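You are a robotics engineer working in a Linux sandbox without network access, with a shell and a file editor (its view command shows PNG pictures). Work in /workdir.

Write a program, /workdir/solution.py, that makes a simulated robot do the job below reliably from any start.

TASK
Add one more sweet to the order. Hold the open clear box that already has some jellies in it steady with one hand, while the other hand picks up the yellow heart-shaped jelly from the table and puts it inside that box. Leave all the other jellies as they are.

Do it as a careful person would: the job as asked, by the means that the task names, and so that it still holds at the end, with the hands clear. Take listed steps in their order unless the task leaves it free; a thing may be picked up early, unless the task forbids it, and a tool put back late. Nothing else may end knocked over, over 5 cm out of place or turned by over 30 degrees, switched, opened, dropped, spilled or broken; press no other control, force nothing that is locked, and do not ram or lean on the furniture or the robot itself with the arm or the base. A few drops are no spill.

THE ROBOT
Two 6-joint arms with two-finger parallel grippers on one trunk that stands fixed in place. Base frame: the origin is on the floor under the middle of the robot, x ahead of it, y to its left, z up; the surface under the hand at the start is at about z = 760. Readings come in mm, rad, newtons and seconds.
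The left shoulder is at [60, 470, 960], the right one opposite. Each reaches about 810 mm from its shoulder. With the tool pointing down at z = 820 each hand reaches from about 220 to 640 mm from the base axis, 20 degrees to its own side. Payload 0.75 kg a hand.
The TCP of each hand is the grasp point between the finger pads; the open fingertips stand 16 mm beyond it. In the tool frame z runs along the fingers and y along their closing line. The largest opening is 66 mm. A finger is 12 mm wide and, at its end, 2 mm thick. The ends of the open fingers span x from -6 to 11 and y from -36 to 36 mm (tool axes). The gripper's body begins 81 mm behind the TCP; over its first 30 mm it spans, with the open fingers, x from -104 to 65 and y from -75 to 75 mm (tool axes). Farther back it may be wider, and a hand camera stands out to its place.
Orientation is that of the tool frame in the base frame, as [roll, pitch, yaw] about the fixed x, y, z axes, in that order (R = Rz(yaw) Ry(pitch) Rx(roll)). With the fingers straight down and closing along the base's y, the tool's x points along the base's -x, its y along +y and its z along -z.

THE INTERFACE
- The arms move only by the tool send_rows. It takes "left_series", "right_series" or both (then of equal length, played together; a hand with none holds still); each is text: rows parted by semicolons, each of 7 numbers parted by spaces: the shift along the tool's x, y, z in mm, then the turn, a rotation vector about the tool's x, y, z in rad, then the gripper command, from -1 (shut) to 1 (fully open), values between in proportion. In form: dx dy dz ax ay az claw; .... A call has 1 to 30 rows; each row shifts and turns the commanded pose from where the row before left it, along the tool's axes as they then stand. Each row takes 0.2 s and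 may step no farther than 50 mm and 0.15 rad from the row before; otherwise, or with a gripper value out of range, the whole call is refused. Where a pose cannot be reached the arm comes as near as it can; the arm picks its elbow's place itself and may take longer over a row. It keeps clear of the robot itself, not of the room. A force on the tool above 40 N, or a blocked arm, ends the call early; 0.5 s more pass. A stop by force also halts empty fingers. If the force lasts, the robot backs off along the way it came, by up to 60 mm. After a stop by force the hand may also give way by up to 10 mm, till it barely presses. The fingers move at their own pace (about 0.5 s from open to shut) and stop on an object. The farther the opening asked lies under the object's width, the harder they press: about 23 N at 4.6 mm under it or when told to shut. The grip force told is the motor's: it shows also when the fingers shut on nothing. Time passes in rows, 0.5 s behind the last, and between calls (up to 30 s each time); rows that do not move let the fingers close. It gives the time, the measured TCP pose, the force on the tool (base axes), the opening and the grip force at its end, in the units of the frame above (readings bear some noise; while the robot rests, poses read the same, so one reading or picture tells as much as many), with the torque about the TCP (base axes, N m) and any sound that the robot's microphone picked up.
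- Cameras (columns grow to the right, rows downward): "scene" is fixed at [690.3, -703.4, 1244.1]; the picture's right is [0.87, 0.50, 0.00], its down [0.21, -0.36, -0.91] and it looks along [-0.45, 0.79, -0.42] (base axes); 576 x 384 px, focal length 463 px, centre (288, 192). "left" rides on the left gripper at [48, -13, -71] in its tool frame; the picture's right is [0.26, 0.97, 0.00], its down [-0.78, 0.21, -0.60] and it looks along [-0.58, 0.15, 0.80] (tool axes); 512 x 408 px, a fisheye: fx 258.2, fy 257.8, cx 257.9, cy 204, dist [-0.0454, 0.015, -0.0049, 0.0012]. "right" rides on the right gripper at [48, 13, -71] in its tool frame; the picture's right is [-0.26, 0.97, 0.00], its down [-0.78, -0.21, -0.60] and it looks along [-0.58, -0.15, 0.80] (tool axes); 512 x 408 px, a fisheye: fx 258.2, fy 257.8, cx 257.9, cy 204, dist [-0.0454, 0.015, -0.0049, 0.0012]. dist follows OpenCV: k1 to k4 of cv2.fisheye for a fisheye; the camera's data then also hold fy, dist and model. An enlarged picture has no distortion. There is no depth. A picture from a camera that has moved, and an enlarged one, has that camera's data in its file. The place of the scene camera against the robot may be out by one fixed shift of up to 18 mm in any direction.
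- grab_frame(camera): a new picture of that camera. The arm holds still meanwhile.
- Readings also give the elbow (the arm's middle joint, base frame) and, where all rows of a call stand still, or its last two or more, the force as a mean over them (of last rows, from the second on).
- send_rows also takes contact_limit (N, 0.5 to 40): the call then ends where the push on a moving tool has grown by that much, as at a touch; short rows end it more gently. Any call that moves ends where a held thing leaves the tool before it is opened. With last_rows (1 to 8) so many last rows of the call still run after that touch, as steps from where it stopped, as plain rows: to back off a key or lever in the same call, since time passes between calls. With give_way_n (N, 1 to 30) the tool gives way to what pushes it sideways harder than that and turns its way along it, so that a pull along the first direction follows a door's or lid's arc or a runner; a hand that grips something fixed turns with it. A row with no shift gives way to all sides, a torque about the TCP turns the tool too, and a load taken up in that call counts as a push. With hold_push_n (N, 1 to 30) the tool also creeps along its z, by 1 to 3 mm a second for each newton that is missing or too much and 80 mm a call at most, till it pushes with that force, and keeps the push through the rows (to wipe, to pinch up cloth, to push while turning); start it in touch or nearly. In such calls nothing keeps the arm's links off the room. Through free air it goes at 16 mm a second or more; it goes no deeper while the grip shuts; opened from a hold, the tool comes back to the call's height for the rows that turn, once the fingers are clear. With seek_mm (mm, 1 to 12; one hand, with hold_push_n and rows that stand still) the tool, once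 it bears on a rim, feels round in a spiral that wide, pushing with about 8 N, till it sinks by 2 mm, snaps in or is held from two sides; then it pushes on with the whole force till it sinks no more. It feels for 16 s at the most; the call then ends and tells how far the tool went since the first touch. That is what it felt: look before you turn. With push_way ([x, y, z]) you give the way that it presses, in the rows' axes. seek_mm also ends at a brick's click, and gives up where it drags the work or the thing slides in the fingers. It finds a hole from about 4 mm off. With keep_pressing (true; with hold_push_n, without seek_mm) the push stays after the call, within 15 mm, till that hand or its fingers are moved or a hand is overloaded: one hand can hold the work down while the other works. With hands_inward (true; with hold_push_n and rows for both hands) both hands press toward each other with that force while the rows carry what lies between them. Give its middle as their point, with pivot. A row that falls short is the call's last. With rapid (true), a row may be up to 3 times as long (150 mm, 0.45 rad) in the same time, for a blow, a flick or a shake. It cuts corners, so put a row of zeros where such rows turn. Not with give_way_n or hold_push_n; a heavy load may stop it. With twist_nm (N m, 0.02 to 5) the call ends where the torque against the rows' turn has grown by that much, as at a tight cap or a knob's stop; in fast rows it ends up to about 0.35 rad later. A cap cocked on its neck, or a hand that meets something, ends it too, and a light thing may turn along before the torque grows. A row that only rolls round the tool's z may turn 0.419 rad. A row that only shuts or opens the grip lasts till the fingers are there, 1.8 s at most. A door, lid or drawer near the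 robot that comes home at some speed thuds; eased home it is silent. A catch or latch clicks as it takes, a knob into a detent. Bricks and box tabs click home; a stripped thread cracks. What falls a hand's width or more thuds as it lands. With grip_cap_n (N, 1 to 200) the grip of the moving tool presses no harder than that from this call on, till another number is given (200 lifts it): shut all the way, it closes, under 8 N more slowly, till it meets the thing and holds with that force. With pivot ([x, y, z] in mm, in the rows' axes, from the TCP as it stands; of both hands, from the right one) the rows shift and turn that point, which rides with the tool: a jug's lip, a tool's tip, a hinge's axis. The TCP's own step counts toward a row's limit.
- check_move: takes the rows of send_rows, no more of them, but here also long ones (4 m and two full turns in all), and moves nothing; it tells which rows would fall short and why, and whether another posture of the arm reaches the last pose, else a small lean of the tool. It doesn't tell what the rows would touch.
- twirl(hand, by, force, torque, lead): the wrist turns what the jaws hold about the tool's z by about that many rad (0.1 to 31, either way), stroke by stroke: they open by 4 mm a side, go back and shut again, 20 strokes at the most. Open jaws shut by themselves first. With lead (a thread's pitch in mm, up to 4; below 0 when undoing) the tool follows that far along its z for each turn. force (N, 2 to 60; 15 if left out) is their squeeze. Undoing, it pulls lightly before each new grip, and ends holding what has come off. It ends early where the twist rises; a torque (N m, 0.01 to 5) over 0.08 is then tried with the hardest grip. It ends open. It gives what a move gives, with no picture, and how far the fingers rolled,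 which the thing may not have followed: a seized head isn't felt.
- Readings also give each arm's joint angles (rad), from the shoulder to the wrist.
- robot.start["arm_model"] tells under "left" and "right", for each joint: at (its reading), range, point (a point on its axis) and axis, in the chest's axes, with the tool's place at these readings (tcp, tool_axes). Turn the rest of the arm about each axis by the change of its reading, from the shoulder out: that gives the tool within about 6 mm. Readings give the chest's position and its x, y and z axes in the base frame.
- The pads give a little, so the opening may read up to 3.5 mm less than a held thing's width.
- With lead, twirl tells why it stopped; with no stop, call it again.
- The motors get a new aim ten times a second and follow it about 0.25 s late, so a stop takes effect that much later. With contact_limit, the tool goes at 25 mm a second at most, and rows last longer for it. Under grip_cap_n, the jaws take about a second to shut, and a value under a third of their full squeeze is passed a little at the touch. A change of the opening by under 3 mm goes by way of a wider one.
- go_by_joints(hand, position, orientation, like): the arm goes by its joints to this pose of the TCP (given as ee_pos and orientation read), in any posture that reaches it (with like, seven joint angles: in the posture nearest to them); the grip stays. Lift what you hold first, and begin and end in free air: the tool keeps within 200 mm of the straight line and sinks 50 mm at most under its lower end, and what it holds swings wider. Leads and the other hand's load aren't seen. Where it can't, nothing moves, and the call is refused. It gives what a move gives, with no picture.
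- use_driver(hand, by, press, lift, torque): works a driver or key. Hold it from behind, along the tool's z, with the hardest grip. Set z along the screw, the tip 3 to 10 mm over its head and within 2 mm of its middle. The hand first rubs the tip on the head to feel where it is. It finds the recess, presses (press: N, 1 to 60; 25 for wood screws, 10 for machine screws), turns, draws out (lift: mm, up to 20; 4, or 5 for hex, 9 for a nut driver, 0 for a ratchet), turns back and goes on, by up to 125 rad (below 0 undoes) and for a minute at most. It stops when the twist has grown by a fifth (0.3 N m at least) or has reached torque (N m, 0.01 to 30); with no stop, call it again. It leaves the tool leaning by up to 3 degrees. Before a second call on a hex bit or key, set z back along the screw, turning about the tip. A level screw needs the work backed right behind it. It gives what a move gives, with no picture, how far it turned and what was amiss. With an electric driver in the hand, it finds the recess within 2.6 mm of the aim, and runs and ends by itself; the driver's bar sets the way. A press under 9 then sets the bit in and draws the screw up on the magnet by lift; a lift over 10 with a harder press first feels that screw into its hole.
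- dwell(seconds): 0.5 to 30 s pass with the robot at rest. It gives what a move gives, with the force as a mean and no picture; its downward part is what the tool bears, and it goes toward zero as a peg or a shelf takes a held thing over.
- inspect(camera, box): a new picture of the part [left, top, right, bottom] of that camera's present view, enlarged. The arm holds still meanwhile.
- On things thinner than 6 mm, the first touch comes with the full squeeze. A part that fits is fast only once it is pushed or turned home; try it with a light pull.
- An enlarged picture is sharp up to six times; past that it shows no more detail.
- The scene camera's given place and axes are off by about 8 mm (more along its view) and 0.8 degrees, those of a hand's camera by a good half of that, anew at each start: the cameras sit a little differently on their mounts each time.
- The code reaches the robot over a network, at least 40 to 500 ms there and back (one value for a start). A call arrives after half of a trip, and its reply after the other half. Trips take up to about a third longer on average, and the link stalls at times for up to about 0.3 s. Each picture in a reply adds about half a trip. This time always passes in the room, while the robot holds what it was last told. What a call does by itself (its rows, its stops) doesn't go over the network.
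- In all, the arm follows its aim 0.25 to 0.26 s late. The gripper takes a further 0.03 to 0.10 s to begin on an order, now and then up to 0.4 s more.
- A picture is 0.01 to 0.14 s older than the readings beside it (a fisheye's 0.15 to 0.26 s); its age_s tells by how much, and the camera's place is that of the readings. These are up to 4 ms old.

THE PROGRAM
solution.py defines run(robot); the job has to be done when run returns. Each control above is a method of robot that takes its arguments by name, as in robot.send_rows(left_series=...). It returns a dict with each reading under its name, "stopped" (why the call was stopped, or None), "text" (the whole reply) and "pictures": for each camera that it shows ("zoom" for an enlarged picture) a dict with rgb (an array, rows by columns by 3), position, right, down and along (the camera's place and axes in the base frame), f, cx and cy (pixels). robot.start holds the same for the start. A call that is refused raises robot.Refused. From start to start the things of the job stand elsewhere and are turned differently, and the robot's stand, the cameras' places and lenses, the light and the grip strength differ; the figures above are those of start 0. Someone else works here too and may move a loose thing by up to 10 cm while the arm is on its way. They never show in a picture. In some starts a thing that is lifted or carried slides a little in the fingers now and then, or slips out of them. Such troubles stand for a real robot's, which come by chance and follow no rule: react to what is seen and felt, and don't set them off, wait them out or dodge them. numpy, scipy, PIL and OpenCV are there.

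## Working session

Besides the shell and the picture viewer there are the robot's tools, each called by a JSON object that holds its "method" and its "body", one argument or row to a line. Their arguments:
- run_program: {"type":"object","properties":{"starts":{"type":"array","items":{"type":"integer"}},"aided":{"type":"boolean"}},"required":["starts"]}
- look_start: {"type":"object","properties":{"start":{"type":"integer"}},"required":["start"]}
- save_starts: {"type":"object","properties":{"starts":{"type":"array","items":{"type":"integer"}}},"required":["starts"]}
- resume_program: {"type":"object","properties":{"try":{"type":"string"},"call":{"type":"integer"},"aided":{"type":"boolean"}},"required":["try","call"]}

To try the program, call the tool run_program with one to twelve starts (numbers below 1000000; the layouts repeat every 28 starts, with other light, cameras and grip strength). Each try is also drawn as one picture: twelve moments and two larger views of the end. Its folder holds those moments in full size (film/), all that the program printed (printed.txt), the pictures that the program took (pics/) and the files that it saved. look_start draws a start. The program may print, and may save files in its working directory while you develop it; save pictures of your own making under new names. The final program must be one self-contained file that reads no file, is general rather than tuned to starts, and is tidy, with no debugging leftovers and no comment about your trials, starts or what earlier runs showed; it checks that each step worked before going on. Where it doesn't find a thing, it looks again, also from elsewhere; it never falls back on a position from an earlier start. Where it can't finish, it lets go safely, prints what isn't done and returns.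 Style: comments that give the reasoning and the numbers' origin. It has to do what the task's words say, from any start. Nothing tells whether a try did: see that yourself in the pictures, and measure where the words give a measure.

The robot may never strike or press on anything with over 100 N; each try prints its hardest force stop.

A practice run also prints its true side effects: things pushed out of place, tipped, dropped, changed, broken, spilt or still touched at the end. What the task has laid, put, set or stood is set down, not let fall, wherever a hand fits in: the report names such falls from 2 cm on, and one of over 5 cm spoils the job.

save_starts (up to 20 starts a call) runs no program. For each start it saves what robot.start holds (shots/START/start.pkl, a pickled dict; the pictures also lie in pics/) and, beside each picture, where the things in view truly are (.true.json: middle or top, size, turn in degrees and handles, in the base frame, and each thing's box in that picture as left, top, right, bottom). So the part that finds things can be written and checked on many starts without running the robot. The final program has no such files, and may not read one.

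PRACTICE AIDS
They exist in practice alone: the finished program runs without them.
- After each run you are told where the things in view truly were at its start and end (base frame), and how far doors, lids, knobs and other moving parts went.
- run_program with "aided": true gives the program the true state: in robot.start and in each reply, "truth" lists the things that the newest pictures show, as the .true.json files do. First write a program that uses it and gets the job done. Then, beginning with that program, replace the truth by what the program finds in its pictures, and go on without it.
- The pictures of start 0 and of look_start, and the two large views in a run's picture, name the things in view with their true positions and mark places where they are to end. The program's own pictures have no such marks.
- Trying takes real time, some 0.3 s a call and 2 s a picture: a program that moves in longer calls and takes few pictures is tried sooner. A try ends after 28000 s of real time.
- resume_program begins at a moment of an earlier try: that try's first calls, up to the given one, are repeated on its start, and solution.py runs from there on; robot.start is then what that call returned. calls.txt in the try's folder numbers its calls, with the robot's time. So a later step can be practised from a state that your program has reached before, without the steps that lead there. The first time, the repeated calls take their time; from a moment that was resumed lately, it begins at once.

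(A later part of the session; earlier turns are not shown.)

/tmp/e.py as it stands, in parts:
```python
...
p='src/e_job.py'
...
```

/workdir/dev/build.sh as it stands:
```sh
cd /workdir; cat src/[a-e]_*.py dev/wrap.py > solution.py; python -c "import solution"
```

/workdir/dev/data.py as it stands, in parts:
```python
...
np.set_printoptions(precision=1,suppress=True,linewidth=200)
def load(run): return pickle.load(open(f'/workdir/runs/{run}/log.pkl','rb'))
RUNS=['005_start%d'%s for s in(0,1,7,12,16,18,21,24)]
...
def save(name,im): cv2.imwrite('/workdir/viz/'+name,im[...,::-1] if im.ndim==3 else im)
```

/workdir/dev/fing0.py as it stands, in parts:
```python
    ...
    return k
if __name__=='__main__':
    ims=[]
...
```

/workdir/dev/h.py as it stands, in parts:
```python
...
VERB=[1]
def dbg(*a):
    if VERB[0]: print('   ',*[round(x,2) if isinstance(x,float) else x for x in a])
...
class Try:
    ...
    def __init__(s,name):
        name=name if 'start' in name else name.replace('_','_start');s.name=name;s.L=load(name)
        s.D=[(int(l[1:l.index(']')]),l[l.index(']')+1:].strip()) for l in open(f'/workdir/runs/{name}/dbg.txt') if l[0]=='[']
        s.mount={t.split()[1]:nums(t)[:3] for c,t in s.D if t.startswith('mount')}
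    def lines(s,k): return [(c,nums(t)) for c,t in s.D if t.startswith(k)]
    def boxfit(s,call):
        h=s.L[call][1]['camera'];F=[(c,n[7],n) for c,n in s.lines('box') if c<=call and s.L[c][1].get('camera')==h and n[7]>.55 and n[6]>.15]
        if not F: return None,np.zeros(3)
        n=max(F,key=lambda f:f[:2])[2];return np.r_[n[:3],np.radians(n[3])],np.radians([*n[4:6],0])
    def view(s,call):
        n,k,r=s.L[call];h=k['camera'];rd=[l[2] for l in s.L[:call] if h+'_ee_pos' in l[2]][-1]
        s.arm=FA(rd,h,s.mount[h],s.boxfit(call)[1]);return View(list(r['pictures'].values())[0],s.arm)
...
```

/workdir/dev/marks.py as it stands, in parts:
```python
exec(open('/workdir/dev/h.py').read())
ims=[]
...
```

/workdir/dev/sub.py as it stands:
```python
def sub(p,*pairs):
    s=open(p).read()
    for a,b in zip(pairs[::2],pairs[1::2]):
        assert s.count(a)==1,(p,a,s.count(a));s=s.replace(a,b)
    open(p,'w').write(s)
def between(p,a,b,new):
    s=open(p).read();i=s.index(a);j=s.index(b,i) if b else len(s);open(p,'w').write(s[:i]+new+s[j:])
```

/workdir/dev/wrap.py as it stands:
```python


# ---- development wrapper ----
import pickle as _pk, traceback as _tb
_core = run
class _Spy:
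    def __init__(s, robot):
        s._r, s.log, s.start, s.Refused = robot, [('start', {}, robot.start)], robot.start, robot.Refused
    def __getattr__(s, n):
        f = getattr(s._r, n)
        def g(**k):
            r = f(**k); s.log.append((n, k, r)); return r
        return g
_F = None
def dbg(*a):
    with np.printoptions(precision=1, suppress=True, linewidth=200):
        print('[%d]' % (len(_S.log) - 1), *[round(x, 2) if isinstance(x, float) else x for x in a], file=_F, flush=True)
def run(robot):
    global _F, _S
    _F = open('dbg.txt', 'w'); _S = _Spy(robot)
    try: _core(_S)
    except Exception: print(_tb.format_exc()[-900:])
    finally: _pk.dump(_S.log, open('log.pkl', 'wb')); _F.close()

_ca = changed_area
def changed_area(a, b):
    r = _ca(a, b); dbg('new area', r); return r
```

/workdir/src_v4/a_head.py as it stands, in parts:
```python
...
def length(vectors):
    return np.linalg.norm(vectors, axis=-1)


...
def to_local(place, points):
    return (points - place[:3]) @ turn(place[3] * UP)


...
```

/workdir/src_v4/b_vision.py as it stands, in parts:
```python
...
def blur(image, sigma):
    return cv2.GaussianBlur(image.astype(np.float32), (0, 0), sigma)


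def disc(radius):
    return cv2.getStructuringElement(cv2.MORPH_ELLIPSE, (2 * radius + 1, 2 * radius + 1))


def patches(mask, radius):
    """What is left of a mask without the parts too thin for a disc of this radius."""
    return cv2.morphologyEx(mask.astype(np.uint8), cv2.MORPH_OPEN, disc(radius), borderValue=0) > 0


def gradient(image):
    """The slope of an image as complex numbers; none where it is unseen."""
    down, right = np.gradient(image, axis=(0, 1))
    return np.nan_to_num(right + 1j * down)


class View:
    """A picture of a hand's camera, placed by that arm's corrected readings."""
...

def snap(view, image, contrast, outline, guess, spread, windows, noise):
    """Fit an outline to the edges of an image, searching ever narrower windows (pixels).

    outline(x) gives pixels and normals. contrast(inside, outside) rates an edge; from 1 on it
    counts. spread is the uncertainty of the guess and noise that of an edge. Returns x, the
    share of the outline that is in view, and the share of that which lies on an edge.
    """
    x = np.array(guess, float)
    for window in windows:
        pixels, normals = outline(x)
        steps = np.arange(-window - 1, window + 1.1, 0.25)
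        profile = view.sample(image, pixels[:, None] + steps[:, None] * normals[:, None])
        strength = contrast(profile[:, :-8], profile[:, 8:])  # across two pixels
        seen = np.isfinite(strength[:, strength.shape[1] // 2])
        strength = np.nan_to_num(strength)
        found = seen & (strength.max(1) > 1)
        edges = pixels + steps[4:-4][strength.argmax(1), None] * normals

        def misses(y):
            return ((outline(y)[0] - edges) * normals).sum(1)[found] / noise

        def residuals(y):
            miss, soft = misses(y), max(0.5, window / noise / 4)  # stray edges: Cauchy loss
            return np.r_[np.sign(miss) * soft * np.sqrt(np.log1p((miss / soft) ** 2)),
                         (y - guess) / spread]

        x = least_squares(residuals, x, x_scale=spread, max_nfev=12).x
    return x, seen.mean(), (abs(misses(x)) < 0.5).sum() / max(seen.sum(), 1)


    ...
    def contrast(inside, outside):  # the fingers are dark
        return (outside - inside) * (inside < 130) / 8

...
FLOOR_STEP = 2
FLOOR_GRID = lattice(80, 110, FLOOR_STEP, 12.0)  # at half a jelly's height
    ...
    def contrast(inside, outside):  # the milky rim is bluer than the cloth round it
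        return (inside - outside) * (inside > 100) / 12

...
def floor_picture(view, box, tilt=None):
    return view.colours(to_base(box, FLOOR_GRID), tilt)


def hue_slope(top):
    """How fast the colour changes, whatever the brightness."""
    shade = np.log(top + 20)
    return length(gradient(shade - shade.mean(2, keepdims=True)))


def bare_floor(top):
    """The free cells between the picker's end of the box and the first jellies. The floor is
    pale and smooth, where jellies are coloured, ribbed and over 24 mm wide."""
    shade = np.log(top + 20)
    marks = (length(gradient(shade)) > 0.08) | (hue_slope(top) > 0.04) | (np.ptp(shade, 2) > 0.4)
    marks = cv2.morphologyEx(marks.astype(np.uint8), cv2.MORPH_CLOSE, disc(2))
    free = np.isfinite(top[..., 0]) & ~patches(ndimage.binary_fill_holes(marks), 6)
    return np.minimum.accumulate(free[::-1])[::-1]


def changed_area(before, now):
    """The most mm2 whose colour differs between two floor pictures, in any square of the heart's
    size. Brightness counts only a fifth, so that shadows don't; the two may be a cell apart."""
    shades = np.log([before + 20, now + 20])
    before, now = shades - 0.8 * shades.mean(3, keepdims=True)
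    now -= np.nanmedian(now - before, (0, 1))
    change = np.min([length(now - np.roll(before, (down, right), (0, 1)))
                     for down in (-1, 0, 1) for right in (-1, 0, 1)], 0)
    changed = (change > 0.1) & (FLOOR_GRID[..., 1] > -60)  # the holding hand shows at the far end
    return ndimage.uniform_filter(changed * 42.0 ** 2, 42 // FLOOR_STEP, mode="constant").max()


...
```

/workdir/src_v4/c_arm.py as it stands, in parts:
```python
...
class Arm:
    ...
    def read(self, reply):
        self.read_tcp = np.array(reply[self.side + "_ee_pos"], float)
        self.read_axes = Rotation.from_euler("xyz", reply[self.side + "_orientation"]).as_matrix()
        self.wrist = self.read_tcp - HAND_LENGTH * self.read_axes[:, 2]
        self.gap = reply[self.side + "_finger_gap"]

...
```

```bash
cd /workdir && python - <<'EOF'
exec(open('dev/sub.py').read())
between('src/b_vision.py','def bare_floor(top):','def changed_area','''def bare_floor(top):
    """The free cells between the picker's end of the box and the first jellies. The floor is
    pale and smooth, where jellies are coloured, ribbed and over 24 mm wide."""
    shade = np.log(top + 20)
    marks = (length(gradient(shade)) > 0.08) | (hue_slope(top) > 0.04)
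    smooth = cv2.morphologyEx(marks.astype(np.uint8), cv2.MORPH_CLOSE, disc(2)) == 0
    labels, _ = ndimage.label(smooth)
    wide = np.bincount(labels.ravel()) * FLOOR_STEP ** 2 > 1500  # more than a jelly's top
    free = np.isfinite(top[..., 0]) & ~patches(~(smooth & wide[labels]), 6)
    return np.minimum.accumulate(free[::-1])[::-1]


''')
EOF
cat > dev/floors.py <<'EOF'
exec(open('/workdir/dev/h.py').read())
VERB[0]=0
import copy
if not os.path.exists('/workdir/dev/floors.pkl'):
    out=[]
    for d in sorted(glob.glob('/workdir/runs/0[12]*_start*')):
        n=os.path.basename(d)
        if int(n[:3])<13 or not os.path.exists(d+'/dbg.txt') or not os.path.exists(d+'/log.pkl'): continue
        try:
            T=Try(n);seen=set()
            cs=sorted({c for c,_ in T.lines('free')})
            for c in cs[1:]:
                h=T.L[c][1]['camera']
                if h in seen: continue
                seen.add(h)
                v=T.view(c);box,tilt=T.boxfit(c)
                if to_local(box,np.array([60,470,960.]))[1]<0: box[3]+=np.pi
                out.append((n,c,h,v.lens,T.arm.__dict__,box,tilt))
        except Exception as e: print(n,repr(e))
    pickle.dump(out,open('/workdir/dev/floors.pkl','wb'))
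D=pickle.load(open('/workdir/dev/floors.pkl','rb'))
J=np.array([(-52,41),(-5,26),(45,25)])
dj=length(FLOOR_GRID[...,None,:2]-J).min(-1)
core=(dj<16)|(FLOOR_GRID[...,1]<10)&(abs(FLOOR_GRID[...,0])<60)
want=(dj>32)&(FLOOR_GRID[...,1]>50)&(abs(FLOOR_GRID[...,0])<45)&(FLOOR_GRID[...,1]<104)
class A: pass
def mk(d,f=None):
    a=A();a.__dict__=d[4];p=dict(d[3])
    if f: p['rgb']=f(p['rgb'].astype(np.float32)).clip(0,255)
    return floor_picture(View(p,a),d[5],d[6])
rng=np.random.default_rng(0)
if __name__=='__main__':
  print(len(D))
  for name,f in [('plain',None),('dark',lambda x:x*.6),('bright',lambda x:x*1.2),('noise5',lambda x:x+rng.normal(0,5,x.shape)),('noise10',lambda x:x+rng.normal(0,10,x.shape)),('blur1',lambda x:blur(x,1.)),('blur2',lambda x:blur(x,2.)),('sharp',lambda x:2*x-blur(x,1.5)),('warm',lambda x:x*[1.1,1,.85]),('cold',lambda x:x*[.87,1,1.1]),('sat',lambda x:x+.4*(x-x.mean(2,keepdims=True))),('desat',lambda x:x-.35*(x-x.mean(2,keepdims=True))),('contrast',lambda x:255*(x/255)**1.4),('flat',lambda x:255*(x/255)**.7)]:
    R=[]
    for d in D:
        fr=bare_floor(mk(d,f));R.append(((fr&want).sum()/want.sum(),(fr&core).sum()*4))
    R=np.array(R);i=R[:,0].argsort()[:3];j=(-R[:,1]).argsort()[:3]
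    print(name,'want',[(D[k][0][:3]+D[k][0][9:],D[k][2][0],round(R[k,0],2)) for k in i],'core',[(D[k][0][:3]+D[k][0][9:],D[k][2][0],R[k,1]) for k in j],(R[:,0]<.9).sum(),(R[:,1]>100).sum())
EOF
python dev/floors.py 2>&1 | sed 's/np.float64//g'
```

```text
122
plain want [('01329', 'r', (0.5)), ('0214', 'r', (0.74)), ('0204', 'r', (0.79))] core [('018119', 'r', (480.0)), ('0201', 'l', (56.0)), ('01833', 'l', (12.0))] 3 1
dark want [('01329', 'r', (0.5)), ('0214', 'r', (0.74)), ('0204', 'r', (0.79))] core [('018119', 'r', (480.0)), ('0201', 'l', (56.0)), ('01331', 'r', (24.0))] 3 1
bright want [('01329', 'r', (0.5)), ('0214', 'r', (0.74)), ('0204', 'r', (0.79))] core [('018119', 'r', (6844.0)), ('01331', 'l', (688.0)), ('02040', 'r', (92.0))] 3 2
noise5 want [('01329', 'r', (0.5)), ('0214', 'r', (0.74)), ('0204', 'r', (0.79))] core [('018119', 'r', (264.0)), ('0201', 'l', (56.0)), ('01833', 'l', (12.0))] 3 1
noise10 want [('0214', 'r', (0.0)), ('0224', 'r', (0.0)), ('0204', 'r', (0.0))] core [('0201', 'l', (32.0)), ('018119', 'r', (24.0)), ('01331', 'r', (20.0))] 7 0
blur1 want [('01329', 'r', (0.5)), ('0214', 'r', (0.74)), ('0204', 'r', (0.79))] core [('01944', 'r', (1100.0)), ('018119', 'r', (128.0)), ('02216', 'r', (84.0))] 3 2
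blur2 want [('01329', 'r', (0.5)), ('0214', 'r', (0.74)), ('0204', 'r', (0.79))] core [('01331', 'l', (14856.0)), ('01944', 'r', (10688.0)), ('02031', 'l', (8588.0))] 3 31
sharp want [('01329', 'r', (0.5)), ('0214', 'r', (0.74)), ('0204', 'r', (0.79))] core [('018119', 'r', (240.0)), ('0201', 'l', (64.0)), ('01833', 'l', (12.0))] 4 1
warm want [('01329', 'r', (0.5)), ('0214', 'r', (0.74)), ('0204', 'r', (0.79))] core [('018119', 'r', (240.0)), ('0201', 'l', (56.0)), ('01331', 'r', (20.0))] 3 1
cold want [('01329', 'r', (0.5)), ('0214', 'r', (0.74)), ('0204', 'r', (0.79))] core [('018119', 'r', (264.0)), ('0201', 'l', (56.0)), ('01833', 'l', (12.0))] 3 1
sat want [('01329', 'r', (0.5)), ('0214', 'r', (0.74)), ('0204', 'r', (0.79))] core [('0201', 'l', (56.0)), ('018119', 'r', (24.0)), ('01833', 'l', (12.0))] 5 0
desat want [('01329', 'r', (0.5)), ('0214', 'r', (0.74)), ('0204', 'r', (0.79))] core [('01944', 'r', (2040.0)), ('018119', 'r', (1444.0)), ('0201', 'l', (64.0))] 3 2
contrast want [('01329', 'r', (0.5)), ('0214', 'r', (0.74)), ('0204', 'r', (0.79))] core [('0201', 'l', (56.0)), ('018119', 'r', (24.0)), ('01833', 'l', (12.0))] 8 0
flat want [('01329', 'r', (0.5)), ('0214', 'r', (0.74)), ('0204', 'r', (0.79))] core [('02216', 'r', (1624.0)), ('0203', 'r', (1608.0)), ('01944', 'r', (1584.0))] 3 6
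```

```bash
cd /workdir && cat > dev/floors2.py <<'EOF'
__name__='x'
exec(open('/workdir/dev/floors.py').read())
ims=[]
for a in sys.argv[1:]:
    n,h=a.split(':');d=[d for d in D if d[0]==n.replace('_','_start') and d[2][0]==h][0]
    top=mk(d);f=bare_floor(top);shade=np.log(top+20)
    t=cv2.resize(np.nan_to_num(top).astype(np.uint8),(321,441),interpolation=2)
    cv2.drawContours(t,cv2.findContours(cv2.resize(f.astype(np.uint8),(321,441),interpolation=0),cv2.RETR_LIST,1)[0],-1,(255,0,0),1)
    m=np.stack([(length(gradient(shade)) > 0.08) , (hue_slope(top) > 0.04) , (np.ptp(shade, 2) > 0.4)],-1)
    for t in (t,cv2.resize(m.astype(np.uint8)*255,(321,441),interpolation=0)):
        t=t[::-1].copy();cv2.putText(t,a,(25,45),0,.7,(255,128,0),2);ims.append(t)
save('a.png',tile(ims,6,240,330))
EOF
python dev/floors2.py 013_29:r 021_4:r 018_119:r 019_44:r 020_1:l 013_31:l
```

```text
(no output)
```

View /workdir/viz/a.png

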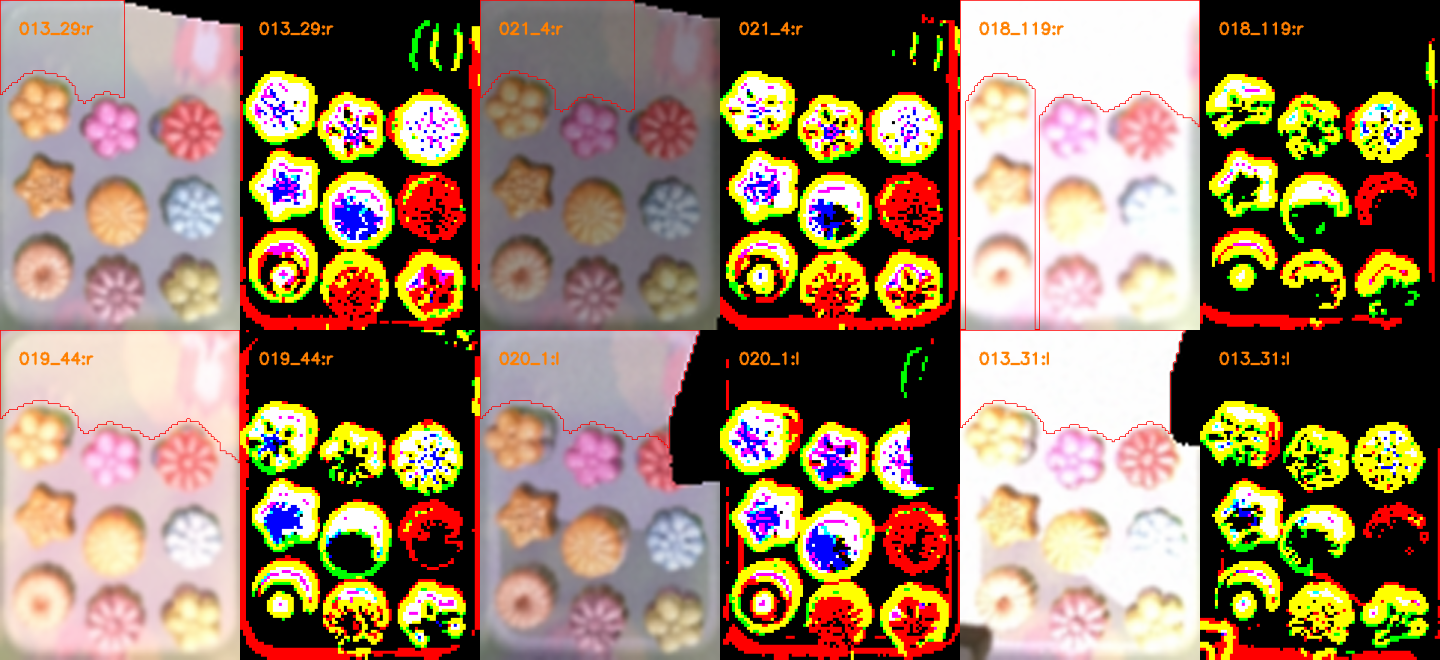

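```bash
cd /workdir && cat > dev/floors3.py <<'EOF'
__name__='x'
exec(open('/workdir/dev/floors.py').read())
P=[('plain',None),('dark',lambda x:x*.6),('bright',lambda x:x*1.2),('noise5',lambda x:x+rng.normal(0,5,x.shape)),('noise10',lambda x:x+rng.normal(0,10,x.shape)),('blur1',lambda x:blur(x,1.)),('blur2',lambda x:blur(x,2.)),('sharp',lambda x:2*x-blur(x,1.5)),('warm',lambda x:x*[1.1,1,.85]),('cold',lambda x:x*[.87,1,1.1]),('sat',lambda x:x+.4*(x-x.mean(2,keepdims=True))),('desat',lambda x:x-.35*(x-x.mean(2,keepdims=True))),('contrast',lambda x:255*(x/255)**1.4),('flat',lambda x:255*(x/255)**.7)]
if not os.path.exists('dev/tops.pkl'): pickle.dump({n:[mk(d,f) for d in D] for n,f in P},open('dev/tops.pkl','wb'))
TT=pickle.load(open('dev/tops.pkl','rb'))
def bf(top,k,pc,w):
    shade = np.log(top + 20)
    s=w*length(gradient(shade))+hue_slope(top)
    marks=s>k*np.percentile(s[np.isfinite(top[...,0])],pc)
    smooth = cv2.morphologyEx(marks.astype(np.uint8), cv2.MORPH_CLOSE, disc(2)) == 0
    labels, _ = ndimage.label(smooth)
    wide = np.bincount(labels.ravel()) * FLOOR_STEP ** 2 > 1500
    free = np.isfinite(top[..., 0]) & ~patches(~(smooth & wide[labels]), 6)
    return np.minimum.accumulate(free[::-1])[::-1]
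print([n for n,_ in P])
for w in (0,.2,.5):
  for pc,ks in ((85,(.25,.33,.42,.5,.6)),(50,(1,)),(55,(1,))):
    for k in ks:
        out=[]
        for n,_ in P:
            R=[]
            for top in TT[n]:
                seen=np.minimum.accumulate(np.isfinite(top[::-1,:,0]))[::-1]
                fr=bf(top,k,pc,w);R.append(((fr&want).sum()/(want&seen).sum()<.85,(fr&(dj<16)).sum()*4>150))
            out.append('%d/%d'%tuple(np.sum(R,0)))
        print(w,pc,k,' '.join('%6s'%o for o in out))
EOF
python dev/floors3.py
```

```text
['plain', 'dark', 'bright', 'noise5', 'noise10', 'blur1', 'blur2', 'sharp', 'warm', 'cold', 'sat', 'desat', 'contrast', 'flat']
0 85 0.25    3/0    3/0    0/0   51/0  115/0    4/0   14/0    0/0    1/0    1/0    0/0    3/0    4/0    1/0
0 85 0.33    0/0    0/0    0/0    0/0   92/0    0/0    0/2    0/0    0/0    0/0    0/0    0/0    0/0    0/0
0 85 0.42    0/0    0/0    0/0    0/0   20/0    0/0    0/2    0/0    0/0    0/0    0/0    0/0    0/0    0/0
0 85 0.5    0/0    0/0    0/0    0/0    2/0    0/1    0/3    0/0    0/0    0/0    0/0    0/0    0/0    0/0
0 85 0.6    0/0    0/1    0/0    0/0    0/0    0/1    0/7    0/0    0/1    0/0    0/1    0/0    0/1    0/0
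0 50 1    0/0    0/0    0/0    0/0   33/0    0/0    0/0    0/0    0/0    0/0    0/0    0/0    0/0    0/0
0 55 1    0/0    0/0    0/0    0/0    4/0    0/0    0/2    0/0    0/0    0/0    0/0    0/0    0/0    0/0
0.2 85 0.25    0/0    0/0    0/0   17/0  105/0    1/0   13/0    0/0    0/0    0/0    0/0    0/0    1/0    0/0
0.2 85 0.33    0/0    0/0    0/0    0/0   43/0    0/0    0/0    0/0    0/0    0/0    0/0    0/0    0/0    0/0
0.2 85 0.42    0/0    0/0    0/0    0/0    2/0    0/0    0/2    0/0    0/0    0/0    0/0    0/0    0/0    0/0
0.2 85 0.5    0/0    0/0    0/0    0/0    0/0    0/0    0/3    0/0    0/0    0/0    0/0    0/0    0/0    0/0
0.2 85 0.6    0/0    0/0    0/1    0/1    0/0    0/3    0/9    0/0    0/0    0/0    0/0    0/1    0/0    0/0
0.2 50 1    0/0    0/0    0/0    0/0    1/0    0/0    0/1    0/0    0/0    0/0    0/0    0/0    0/0    0/0
0.2 55 1    0/0    0/0    0/0    0/0    0/0    0/0    0/2    0/0    0/0    0/0    0/0    0/0    0/0    0/0
0.5 85 0.25    0/0    0/0    0/0    2/0   86/0    0/0   12/0    0/0    0/0    0/0    0/0    0/0    0/0    0/0
0.5 85 0.33    0/0    0/0    0/0    0/0   11/0    0/0    0/0    0/0    0/0    0/0    0/0    0/0    0/0    0/0
0.5 85 0.42    0/0    0/0    0/0    0/0    0/0    0/0    0/2    0/0    0/0    0/0    0/0    0/0    0/0    0/0
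0.5 85 0.5    0/0    0/0    0/0    0/0    0/0    0/0    0/3    0/0    0/0    0/0    0/0    0/0    0/0    0/0
0.5 85 0.6    0/2    0/1    0/5    0/1    0/2    0/3   0/15    0/1    0/1    0/2    0/1    0/2    0/1    0/2
0.5 50 1    0/0    0/0    0/0    0/0    0/0    0/0    0/2    0/0    0/0    0/0    0/0    0/0    0/0    0/0
0.5 55 1    0/0    0/0    0/0    0/0    0/0    0/0    0/3    0/0    0/0    0/0    0/0    0/0    0/0    0/0
```

```bash
cd /workdir && python - <<'EOF'
exec(open('dev/sub.py').read())
between('src/b_vision.py','def bare_floor(top):','def changed_area','''def bare_floor(top):
    """The free cells between the picker's end of the box and the first jellies. The floor is
    smooth, where jellies are coloured, ribbed and over 24 mm wide."""
    seen = np.isfinite(top[..., 0])
    rough = hue_slope(top) + 0.5 * length(gradient(np.log(top + 20)))
    # Jellies fill over a third of the picture, so its roughest cells give the camera's contrast.
    marks = rough > 0.4 * np.percentile(rough[seen], 85)
    smooth = cv2.morphologyEx(marks.astype(np.uint8), cv2.MORPH_CLOSE, disc(2)) == 0
    labels, _ = ndimage.label(smooth)
    wide = np.bincount(labels.ravel()) * FLOOR_STEP ** 2 > 1500  # more than a jelly's top
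    free = seen & ~patches(~(smooth & wide[labels]), 6)
    return np.minimum.accumulate(free[::-1])[::-1]


''')
EOF
cat > dev/floors4.py <<'EOF'
__name__='x'
exec(open('/workdir/dev/floors.py').read())
TT=pickle.load(open('dev/tops.pkl','rb'))
for n in TT:
    r=np.array([(hue_slope(t)>.025).sum()/np.isfinite(t[...,0]).sum() for t in TT[n]])
    print(n,(100*np.percentile(r,[0,2,10,50,100])).round(),[D[k][0] for k in r.argsort()[:3]])
EOF
python dev/floors4.py; cat runs/0{18,19,20,21,22,23,24}*/dbg.txt | grep free | awk '{print $NF}' | sort | uniq -c | tr '\n' ';'; ls shots | wc -l
```

```text
plain [33. 37. 39. 42. 48.] ['018_start119', '021_start10', '022_start0']
dark [32. 34. 37. 40. 46.] ['018_start119', '021_start10', '022_start0']
bright [25. 36. 39. 45. 51.] ['018_start119', '013_start31', '020_start31']
noise5 [34. 40. 41. 46. 54.] ['018_start119', '021_start10', '020_start3']
noise10 [36. 45. 52. 62. 82.] ['018_start119', '013_start31', '018_start105']
blur1 [31. 34. 36. 39. 45.] ['018_start119', '021_start10', '022_start0']
blur2 [25. 28. 31. 34. 37.] ['018_start119', '013_start31', '023_start12']
sharp [36. 41. 44. 48. 53.] ['018_start119', '021_start10', '022_start0']
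warm [35. 37. 40. 43. 51.] ['021_start10', '022_start0', '021_start0']
cold [32. 37. 39. 43. 50.] ['018_start119', '021_start10', '013_start31']
sat [40. 45. 47. 52. 57.] ['018_start119', '021_start10', '022_start0']
desat [24. 26. 27. 30. 37.] ['018_start119', '020_start3', '021_start10']
contrast [40. 43. 46. 51. 56.] ['018_start119', '021_start10', '022_start0']
flat [26. 29. 30. 33. 40.] ['018_start119', '020_start3', '021_start10']
      1 0.33;      2 0.36;     10 0.37;      3 0.38;     11 0.39;     14 0.4;     23 0.41;     28 0.42;     28 0.43;     22 0.44;     17 0.45;     12 0.46;     21 0.47;     15 0.48;      2 0.49;      6 0.5;      1 0.51;      2 0.54;88
```

```bash
cd /workdir && sh dev/build.sh && cat dev/rep.py
```

```text
exec(open('/workdir/dev/h.py').read())
np.set_printoptions(precision=0,suppress=True,linewidth=200)
for d in sorted(glob.glob(f'/workdir/runs/{sys.argv[1]}_start*'),key=lambda d:int(d.split('start')[1])):
    T=Try(os.path.basename(d));s=int(T.name[9:]);o=['%d(%d)'%(s,s%28),'n%d'%len(T.L)]
    R=[(i,l[2]) for i,l in enumerate(T.L) if 'left_ee_pos' in l[2]]
    H=np.array([r['right_ee_pos'] for i,r in R if r['right_finger_gap']<14])
    if len(H):o+=['holder %.1f'%np.linalg.norm(H-H[0],axis=1).max()]
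    F=max(np.linalg.norm(r[h+'_contact_force']) for i,r in R for h in('left','right'))
    o+=['F%.0f'%F,'stops',[(c,t[20:70]) for c,t in T.D if t.startswith('STOP')],'grips',len(T.lines('grip off')),'rel',*[n for c,n in T.lines('release')],'room',[float(n[6]) for c,n in T.lines('plan')][-1:],'new',[int(n[0]) for c,n in T.lines('new area')]]
    print(*o,open(d+'/printed.txt').read()[-300:].strip())
```

{"method": "run_program", "body": {
  "starts": [20,200,201,202,203,204,205,206,207,208,209,217]
}}

```text
start 20: the program ran to its end; ended at 147 s after 61 calls; force stops 0; side effects: none; picture: runs/025_start20/film.png
truly, at the start (base frame, mm): order box middle [430.0, -47.0, 808.0], turned 55.0 degrees; heart jelly middle [353.0, 167.0, 769.0]; flower jelly middle [367.0, -66.0, 793.0]; shell jelly middle [451.0, -66.0, 794.0]; swirl jelly middle [367.0, -66.0, 774.0]; star jelly middle [413.0, -96.0, 773.0]; flower jelly middle [406.0, -36.0, 772.0]; daisy jelly middle [435.0, 4.0, 792.0]; rose jelly middle [453.0, -67.0, 773.0]; ring jelly middle [457.0, -130.0, 774.0]; heart jelly middle [435.0, 4.0, 772.0]; barcode sticker middle [540.0, -95.0, 806.0], turned 62.0 degrees; daisy jelly middle [497.0, -98.0, 772.0]; dahlia jelly middle [483.0, -24.0, 773.0]; flower jelly middle [528.0, -55.0, 772.0]; dessert fork middle [425.0, -255.0, 764.0], turned 76.0 degrees
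truly, at the end (base frame, mm): order box middle [428.0, -49.0, 808.0], turned 54.0 degrees; heart jelly middle [382.0, 12.0, 772.0]; dessert fork middle [425.0, -255.0, 764.0], turned 76.0 degrees; flower jelly middle [366.0, -67.0, 793.0]; ring jelly middle [455.0, -132.0, 774.0]; star jelly middle [412.0, -98.0, 773.0]; shell jelly middle [450.0, -68.0, 794.0]; swirl jelly middle [366.0, -68.0, 774.0]; crumpled tissue middle [508.0, -322.0, 772.0]; flower jelly middle [527.0, 129.0, 794.0]; barcode sticker middle [539.0, -97.0, 806.0], turned 62.0 degrees; rose jelly middle [452.0, -69.0, 773.0]; daisy jelly middle [496.0, -101.0, 772.0]; flower jelly middle [405.0, -38.0, 772.0]; ring jelly middle [527.0, 128.0, 774.0]; order box lid middle [619.0, 124.0, 870.0], turned 118.0 degrees

start 200: the program ran to its end; ended at 143 s after 59 calls; force stops 0; side effects: none; picture: runs/025_start200/film.png
truly, at the start (base frame, mm): order box middle [430.0, -147.0, 808.0], turned 55.0 degrees; heart jelly middle [358.0, 172.0, 769.0]; flower jelly middle [367.0, -166.0, 793.0]; swirl jelly middle [367.0, -166.0, 774.0]; daisy jelly middle [435.0, -96.0, 792.0]; shell jelly middle [451.0, -166.0, 794.0]; flower jelly middle [406.0, -136.0, 772.0]; star jelly middle [413.0, -196.0, 773.0]; heart jelly middle [435.0, -96.0, 772.0]; rose jelly middle [453.0, -167.0, 773.0]; ring jelly middle [457.0, -230.0, 774.0]; dahlia jelly middle [483.0, -124.0, 773.0]; daisy jelly middle [497.0, -198.0, 772.0]; barcode sticker middle [540.0, -195.0, 806.0], turned 62.0 degrees; flower jelly middle [528.0, -155.0, 772.0]; dessert fork middle [425.0, -355.0, 764.0], turned 76.0 degrees
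truly, at the end (base frame, mm): order box middle [430.0, -146.0, 808.0], turned 55.0 degrees; heart jelly middle [390.0, -103.0, 772.0]; flower jelly middle [367.0, -165.0, 793.0]; swirl jelly middle [367.0, -165.0, 774.0]; star jelly middle [413.0, -195.0, 773.0]; shell jelly middle [451.0, -165.0, 794.0]; ring jelly middle [457.0, -229.0, 774.0]; flower jelly middle [407.0, -135.0, 772.0]; rose jelly middle [453.0, -166.0, 773.0]; daisy jelly middle [435.0, -95.0, 792.0]; dessert fork middle [425.0, -355.0, 764.0], turned 76.0 degrees; daisy jelly middle [498.0, -197.0, 772.0]; barcode sticker middle [540.0, -194.0, 806.0], turned 62.0 degrees; heart jelly middle [435.0, -95.0, 772.0]; dahlia jelly middle [483.0, -123.0, 773.0]; flower jelly middle [528.0, -154.0, 772.0]

start 201: the program ran to its end; ended at 140 s after 59 calls; force stops 0; side effects: none; picture: runs/025_start201/film.png
truly, at the start (base frame, mm): order box middle [480.0, -97.0, 808.0], turned 55.0 degrees; heart jelly middle [462.0, 227.0, 769.0]; flower jelly middle [417.0, -116.0, 793.0]; swirl jelly middle [417.0, -116.0, 774.0]; flower jelly middle [456.0, -86.0, 772.0]; daisy jelly middle [485.0, -46.0, 792.0]; star jelly middle [463.0, -146.0, 773.0]; shell jelly middle [501.0, -116.0, 794.0]; heart jelly middle [485.0, -46.0, 772.0]; flower jelly middle [577.0, 79.0, 794.0]; rose jelly middle [503.0, -117.0, 773.0]; ring jelly middle [577.0, 78.0, 774.0]; ring jelly middle [507.0, -180.0, 774.0]; shell jelly middle [595.0, 26.0, 794.0]; dahlia jelly middle [533.0, -74.0, 773.0]; order box lid middle [669.0, 75.0, 870.0], turned 118.0 degrees
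truly, at the end (base frame, mm): order box middle [480.0, -98.0, 808.0], turned 55.0 degrees; heart jelly middle [436.0, -50.0, 772.0]; flower jelly middle [417.0, -116.0, 793.0]; swirl jelly middle [418.0, -117.0, 774.0]; star jelly middle [463.0, -147.0, 773.0]; shell jelly middle [502.0, -116.0, 794.0]; dessert fork middle [475.0, -305.0, 764.0], turned 76.0 degrees; ring jelly middle [507.0, -181.0, 774.0]; flower jelly middle [457.0, -86.0, 772.0]; rose jelly middle [504.0, -117.0, 773.0]; daisy jelly middle [485.0, -46.0, 792.0]; daisy jelly middle [548.0, -148.0, 772.0]; barcode sticker middle [591.0, -145.0, 806.0], turned 62.0 degrees; heart jelly middle [485.0, -46.0, 772.0]; dahlia jelly middle [534.0, -74.0, 773.0]; crumpled tissue middle [559.0, -372.0, 772.0]

start 202: the program ran to its end; ended at 155 s after 60 calls; force stops 1, the hardest at 40 N; side effects: none; picture: runs/025_start202/film.png
truly, at the start (base frame, mm): order box middle [430.0, -147.0, 808.0], turned 55.0 degrees; heart jelly middle [327.0, 136.0, 769.0]; flower jelly middle [367.0, -166.0, 793.0]; shell jelly middle [451.0, -166.0, 794.0]; star jelly middle [413.0, -196.0, 773.0]; swirl jelly middle [367.0, -166.0, 774.0]; ring jelly middle [457.0, -230.0, 774.0]; flower jelly middle [406.0, -136.0, 772.0]; rose jelly middle [453.0, -167.0, 773.0]; barcode sticker middle [540.0, -195.0, 806.0], turned 62.0 degrees; dessert fork middle [425.0, -355.0, 764.0], turned 76.0 degrees; daisy jelly middle [435.0, -96.0, 792.0]; daisy jelly middle [497.0, -198.0, 772.0]; heart jelly middle [435.0, -96.0, 772.0]; dahlia jelly middle [483.0, -124.0, 773.0]; flower jelly middle [528.0, -155.0, 772.0]
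truly, at the end (base frame, mm): order box middle [431.0, -147.0, 808.0], turned 55.0 degrees; heart jelly middle [390.0, -94.0, 772.0]; flower jelly middle [368.0, -166.0, 793.0]; swirl jelly middle [368.0, -166.0, 774.0]; star jelly middle [414.0, -196.0, 773.0]; shell jelly middle [452.0, -166.0, 794.0]; flower jelly middle [407.0, -136.0, 772.0]; ring jelly middle [458.0, -230.0, 774.0]; daisy jelly middle [436.0, -95.0, 792.0]; rose jelly middle [454.0, -167.0, 773.0]; dessert fork middle [425.0, -355.0, 764.0], turned 76.0 degrees; barcode sticker middle [541.0, -194.0, 806.0], turned 62.0 degrees; daisy jelly middle [498.0, -198.0, 772.0]; heart jelly middle [436.0, -96.0, 772.0]; dahlia jelly middle [484.0, -123.0, 773.0]; flower jelly middle [529.0, -154.0, 772.0]

start 203: the program ran to its end; ended at 161 s after 60 calls; force stops 0; side effects: none; picture: runs/025_start203/film.png
truly, at the start (base frame, mm): order box middle [430.0, -47.0, 808.0], turned 55.0 degrees; heart jelly middle [392.0, 160.0, 769.0]; flower jelly middle [367.0, -66.0, 793.0]; swirl jelly middle [367.0, -66.0, 774.0]; star jelly middle [413.0, -96.0, 773.0]; shell jelly middle [451.0, -66.0, 794.0]; ring jelly middle [457.0, -130.0, 774.0]; flower jelly middle [527.0, 129.0, 794.0]; flower jelly middle [406.0, -36.0, 772.0]; dessert fork middle [425.0, -255.0, 764.0], turned 76.0 degrees; rose jelly middle [453.0, -67.0, 773.0]; daisy jelly middle [435.0, 4.0, 792.0]; order box lid middle [619.0, 124.0, 870.0], turned 118.0 degrees; ring jelly middle [527.0, 128.0, 774.0]; box lid middle [621.0, 119.0, 858.0], turned 116.0 degrees; daisy jelly middle [497.0, -98.0, 772.0]
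truly, at the end (base frame, mm): order box middle [431.0, -48.0, 808.0], turned 55.0 degrees; heart jelly middle [394.0, 28.0, 772.0]; dessert fork middle [425.0, -255.0, 764.0], turned 76.0 degrees; flower jelly middle [368.0, -66.0, 793.0]; ring jelly middle [458.0, -131.0, 774.0]; star jelly middle [414.0, -97.0, 773.0]; swirl jelly middle [369.0, -67.0, 774.0]; shell jelly middle [453.0, -67.0, 794.0]; crumpled tissue middle [508.0, -322.0, 772.0]; flower jelly middle [527.0, 129.0, 794.0]; rose jelly middle [455.0, -68.0, 773.0]; barcode sticker middle [542.0, -95.0, 806.0], turned 62.0 degrees; daisy jelly middle [498.0, -100.0, 772.0]; flower jelly middle [408.0, -36.0, 772.0]; ring jelly middle [527.0, 128.0, 774.0]; order box lid middle [619.0, 124.0, 870.0], turned 118.0 degrees

start 204: the program ran to its end; ended at 148 s after 59 calls; force stops 0; side effects: none; picture: runs/025_start204/film.png
truly, at the start (base frame, mm): order box middle [480.0, -97.0, 808.0], turned 55.0 degrees; heart jelly middle [481.0, 179.0, 769.0]; flower jelly middle [417.0, -116.0, 793.0]; daisy jelly middle [485.0, -46.0, 792.0]; swirl jelly middle [417.0, -116.0, 774.0]; flower jelly middle [577.0, 79.0, 794.0]; heart jelly middle [485.0, -46.0, 772.0]; flower jelly middle [456.0, -86.0, 772.0]; ring jelly middle [577.0, 78.0, 774.0]; star jelly middle [463.0, -146.0, 773.0]; shell jelly middle [501.0, -116.0, 794.0]; shell jelly middle [595.0, 25.0, 794.0]; order box lid middle [669.0, 74.0, 870.0], turned 118.0 degrees; dahlia jelly middle [626.0, 99.0, 795.0]; rose jelly middle [503.0, -117.0, 773.0]; box lid middle [671.0, 69.0, 858.0], turned 116.0 degrees
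truly, at the end (base frame, mm): order box middle [481.0, -97.0, 808.0], turned 55.0 degrees; heart jelly middle [433.0, -50.0, 772.0]; flower jelly middle [418.0, -115.0, 793.0]; swirl jelly middle [418.0, -116.0, 774.0]; star jelly middle [464.0, -145.0, 773.0]; dessert fork middle [475.0, -305.0, 764.0], turned 76.0 degrees; shell jelly middle [502.0, -116.0, 794.0]; ring jelly middle [508.0, -180.0, 774.0]; flower jelly middle [457.0, -85.0, 772.0]; rose jelly middle [504.0, -117.0, 773.0]; daisy jelly middle [486.0, -45.0, 792.0]; daisy jelly middle [548.0, -148.0, 772.0]; barcode sticker middle [591.0, -144.0, 806.0], turned 62.0 degrees; heart jelly middle [486.0, -46.0, 772.0]; dahlia jelly middle [534.0, -74.0, 773.0]; crumpled tissue middle [558.0, -372.0, 772.0]

start 205: the program ran to its end; ended at 151 s after 59 calls; force stops 0; side effects: none; picture: runs/025_start205/film.png
truly, at the start (base frame, mm): order box middle [430.0, -47.0, 808.0], turned 55.0 degrees; heart jelly middle [403.0, 158.0, 769.0]; flower jelly middle [367.0, -66.0, 793.0]; swirl jelly middle [367.0, -66.0, 774.0]; shell jelly middle [451.0, -66.0, 794.0]; star jelly middle [413.0, -96.0, 773.0]; daisy jelly middle [435.0, 4.0, 792.0]; flower jelly middle [406.0, -36.0, 772.0]; rose jelly middle [453.0, -67.0, 773.0]; ring jelly middle [457.0, -130.0, 774.0]; heart jelly middle [435.0, 4.0, 772.0]; barcode sticker middle [540.0, -95.0, 806.0], turned 62.0 degrees; dahlia jelly middle [483.0, -24.0, 773.0]; daisy jelly middle [497.0, -98.0, 772.0]; flower jelly middle [527.0, 129.0, 794.0]; flower jelly middle [528.0, -55.0, 772.0]
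truly, at the end (base frame, mm): order box middle [429.0, -48.0, 808.0], turned 55.0 degrees; heart jelly middle [379.0, 16.0, 772.0]; dessert fork middle [425.0, -255.0, 764.0], turned 76.0 degrees; flower jelly middle [366.0, -67.0, 793.0]; star jelly middle [412.0, -98.0, 773.0]; ring jelly middle [456.0, -132.0, 774.0]; swirl jelly middle [366.0, -67.0, 774.0]; shell jelly middle [450.0, -67.0, 794.0]; crumpled tissue middle [508.0, -322.0, 772.0]; flower jelly middle [527.0, 129.0, 794.0]; rose jelly middle [452.0, -68.0, 773.0]; barcode sticker middle [539.0, -94.0, 806.0], turned 62.0 degrees; daisy jelly middle [496.0, -100.0, 772.0]; flower jelly middle [405.0, -37.0, 772.0]; daisy jelly middle [433.0, 4.0, 792.0]; ring jelly middle [527.0, 128.0, 774.0]

start 206: the program ran to its end; ended at 156 s after 61 calls; force stops 0; side effects: none; picture: runs/025_start206/film.png
truly, at the start (base frame, mm): order box middle [430.0, -147.0, 808.0], turned 55.0 degrees; heart jelly middle [397.0, 138.0, 769.0]; flower jelly middle [367.0, -166.0, 793.0]; shell jelly middle [451.0, -166.0, 794.0]; swirl jelly middle [367.0, -166.0, 774.0]; star jelly middle [413.0, -196.0, 773.0]; daisy jelly middle [435.0, -96.0, 792.0]; flower jelly middle [406.0, -136.0, 772.0]; ring jelly middle [457.0, -230.0, 774.0]; rose jelly middle [453.0, -167.0, 773.0]; barcode sticker middle [540.0, -195.0, 806.0], turned 62.0 degrees; heart jelly middle [435.0, -96.0, 772.0]; daisy jelly middle [497.0, -198.0, 772.0]; dahlia jelly middle [483.0, -124.0, 773.0]; flower jelly middle [528.0, -155.0, 772.0]; dessert fork middle [425.0, -355.0, 764.0], turned 76.0 degrees
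truly, at the end (base frame, mm): order box middle [430.0, -145.0, 808.0], turned 55.0 degrees; heart jelly middle [386.0, -97.0, 772.0]; flower jelly middle [367.0, -164.0, 793.0]; swirl jelly middle [367.0, -165.0, 774.0]; star jelly middle [413.0, -194.0, 773.0]; shell jelly middle [451.0, -164.0, 794.0]; ring jelly middle [457.0, -228.0, 774.0]; flower jelly middle [406.0, -134.0, 772.0]; rose jelly middle [453.0, -165.0, 773.0]; daisy jelly middle [435.0, -94.0, 792.0]; dessert fork middle [425.0, -355.0, 764.0], turned 76.0 degrees; barcode sticker middle [540.0, -193.0, 806.0], turned 62.0 degrees; daisy jelly middle [497.0, -197.0, 772.0]; heart jelly middle [435.0, -95.0, 772.0]; dahlia jelly middle [483.0, -122.0, 773.0]; flower jelly middle [528.0, -153.0, 772.0]

start 207: the program ran to its end; ended at 139 s after 59 calls; force stops 0; side effects: none; picture: runs/025_start207/film.png
truly, at the start (base frame, mm): order box middle [430.0, -147.0, 808.0], turned 55.0 degrees; heart jelly middle [341.0, 157.0, 769.0]; flower jelly middle [367.0, -166.0, 793.0]; flower jelly middle [527.0, 29.0, 794.0]; daisy jelly middle [435.0, -96.0, 792.0]; order box lid middle [619.0, 24.0, 870.0], turned 118.0 degrees; swirl jelly middle [367.0, -166.0, 774.0]; ring jelly middle [527.0, 28.0, 774.0]; heart jelly middle [435.0, -96.0, 772.0]; shell jelly middle [545.0, -25.0, 794.0]; shell jelly middle [451.0, -166.0, 794.0]; box lid middle [621.0, 19.0, 858.0], turned 116.0 degrees; star jelly middle [413.0, -196.0, 773.0]; dahlia jelly middle [576.0, 49.0, 795.0]; flower jelly middle [406.0, -136.0, 772.0]; ring jelly middle [545.0, -25.0, 774.0]
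truly, at the end (base frame, mm): order box middle [431.0, -146.0, 808.0], turned 54.0 degrees; heart jelly middle [390.0, -91.0, 772.0]; flower jelly middle [368.0, -164.0, 793.0]; shell jelly middle [453.0, -164.0, 794.0]; star jelly middle [415.0, -194.0, 773.0]; swirl jelly middle [368.0, -164.0, 774.0]; ring jelly middle [459.0, -228.0, 774.0]; flower jelly middle [408.0, -134.0, 772.0]; rose jelly middle [455.0, -165.0, 773.0]; daisy jelly middle [436.0, -94.0, 792.0]; dessert fork middle [425.0, -355.0, 764.0], turned 76.0 degrees; barcode sticker middle [541.0, -194.0, 806.0], turned 62.0 degrees; daisy jelly middle [499.0, -196.0, 772.0]; heart jelly middle [436.0, -94.0, 772.0]; dahlia jelly middle [485.0, -122.0, 773.0]; flower jelly middle [530.0, -152.0, 772.0]

start 208: the program ran to its end; ended at 148 s after 62 calls; force stops 0; side effects: none; picture: runs/025_start208/film.png
truly, at the start (base frame, mm): order box middle [480.0, -97.0, 808.0], turned 55.0 degrees; heart jelly middle [380.0, 102.0, 769.0]; flower jelly middle [417.0, -116.0, 793.0]; swirl jelly middle [417.0, -116.0, 774.0]; star jelly middle [463.0, -146.0, 773.0]; shell jelly middle [501.0, -116.0, 794.0]; flower jelly middle [456.0, -86.0, 772.0]; daisy jelly middle [485.0, -46.0, 792.0]; ring jelly middle [507.0, -180.0, 774.0]; rose jelly middle [503.0, -117.0, 773.0]; heart jelly middle [485.0, -46.0, 772.0]; dessert fork middle [475.0, -305.0, 764.0], turned 76.0 degrees; daisy jelly middle [547.0, -148.0, 772.0]; dahlia jelly middle [533.0, -74.0, 773.0]; barcode sticker middle [590.0, -145.0, 806.0], turned 62.0 degrees; flower jelly middle [578.0, -105.0, 772.0]
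truly, at the end (base frame, mm): order box middle [481.0, -97.0, 808.0], turned 55.0 degrees; heart jelly middle [443.0, -40.0, 772.0]; flower jelly middle [418.0, -116.0, 793.0]; swirl jelly middle [418.0, -116.0, 774.0]; star jelly middle [464.0, -146.0, 773.0]; dessert fork middle [475.0, -305.0, 764.0], turned 76.0 degrees; shell jelly middle [502.0, -116.0, 794.0]; ring jelly middle [508.0, -180.0, 774.0]; flower jelly middle [457.0, -86.0, 772.0]; rose jelly middle [504.0, -117.0, 773.0]; daisy jelly middle [486.0, -45.0, 792.0]; daisy jelly middle [548.0, -148.0, 772.0]; barcode sticker middle [591.0, -144.0, 806.0], turned 62.0 degrees; heart jelly middle [486.0, -46.0, 772.0]; dahlia jelly middle [534.0, -74.0, 773.0]; crumpled tissue middle [558.0, -372.0, 772.0]

start 209: the program ran to its end; ended at 155 s after 59 calls; force stops 0; side effects: none; picture: runs/025_start209/film.png
truly, at the start (base frame, mm): order box middle [430.0, -97.0, 808.0], turned 55.0 degrees; heart jelly middle [422.0, 189.0, 769.0]; flower jelly middle [367.0, -116.0, 793.0]; swirl jelly middle [367.0, -116.0, 774.0]; shell jelly middle [451.0, -116.0, 794.0]; star jelly middle [413.0, -146.0, 773.0]; flower jelly middle [406.0, -86.0, 772.0]; daisy jelly middle [435.0, -46.0, 792.0]; rose jelly middle [453.0, -117.0, 773.0]; ring jelly middle [457.0, -180.0, 774.0]; heart jelly middle [435.0, -46.0, 772.0]; daisy jelly middle [497.0, -148.0, 772.0]; barcode sticker middle [540.0, -145.0, 806.0], turned 62.0 degrees; dahlia jelly middle [483.0, -74.0, 773.0]; flower jelly middle [527.0, 79.0, 794.0]; dessert fork middle [425.0, -305.0, 764.0], turned 76.0 degrees
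truly, at the end (base frame, mm): order box middle [431.0, -97.0, 808.0], turned 55.0 degrees; heart jelly middle [384.0, -34.0, 772.0]; flower jelly middle [368.0, -115.0, 793.0]; star jelly middle [414.0, -145.0, 773.0]; swirl jelly middle [368.0, -115.0, 774.0]; dessert fork middle [425.0, -305.0, 764.0], turned 76.0 degrees; shell jelly middle [452.0, -115.0, 794.0]; ring jelly middle [458.0, -179.0, 774.0]; flower jelly middle [407.0, -85.0, 772.0]; rose jelly middle [454.0, -116.0, 773.0]; daisy jelly middle [498.0, -148.0, 772.0]; barcode sticker middle [541.0, -144.0, 806.0], turned 62.0 degrees; daisy jelly middle [436.0, -45.0, 792.0]; heart jelly middle [436.0, -45.0, 772.0]; crumpled tissue middle [508.0, -372.0, 772.0]; dahlia jelly middle [484.0, -73.0, 773.0]

start 217: the program ran to its end; ended at 170 s after 70 calls; force stops 0; side effects: none; picture: runs/025_start217/film.png
truly, at the start (base frame, mm): order box middle [480.0, -197.0, 808.0], turned 55.0 degrees; heart jelly middle [480.0, 140.0, 769.0]; flower jelly middle [417.0, -216.0, 793.0]; swirl jelly middle [417.0, -216.0, 774.0]; shell jelly middle [501.0, -216.0, 794.0]; star jelly middle [463.0, -246.0, 773.0]; flower jelly middle [456.0, -186.0, 772.0]; daisy jelly middle [485.0, -146.0, 792.0]; rose jelly middle [503.0, -217.0, 773.0]; heart jelly middle [485.0, -146.0, 772.0]; ring jelly middle [507.0, -280.0, 774.0]; dahlia jelly middle [533.0, -174.0, 773.0]; daisy jelly middle [547.0, -248.0, 772.0]; barcode sticker middle [590.0, -245.0, 806.0], turned 62.0 degrees; dessert fork middle [475.0, -405.0, 764.0], turned 76.0 degrees; flower jelly middle [578.0, -205.0, 772.0]
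truly, at the end (base frame, mm): order box middle [473.0, -194.0, 808.0], turned 57.0 degrees; heart jelly middle [437.0, -148.0, 772.0]; flower jelly middle [411.0, -215.0, 793.0]; swirl jelly middle [411.0, -216.0, 774.0]; shell jelly middle [495.0, -212.0, 794.0]; star jelly middle [458.0, -243.0, 773.0]; flower jelly middle [450.0, -184.0, 772.0]; daisy jelly middle [477.0, -143.0, 792.0]; rose jelly middle [497.0, -213.0, 773.0]; heart jelly middle [477.0, -143.0, 772.0]; ring jelly middle [503.0, -276.0, 774.0]; dahlia jelly middle [526.0, -169.0, 773.0]; daisy jelly middle [542.0, -243.0, 772.0]; barcode sticker middle [585.0, -237.0, 806.0], turned 64.0 degrees; flower jelly middle [571.0, -198.0, 772.0]; dessert fork middle [475.0, -405.0, 764.0], turned 76.0 degrees
```

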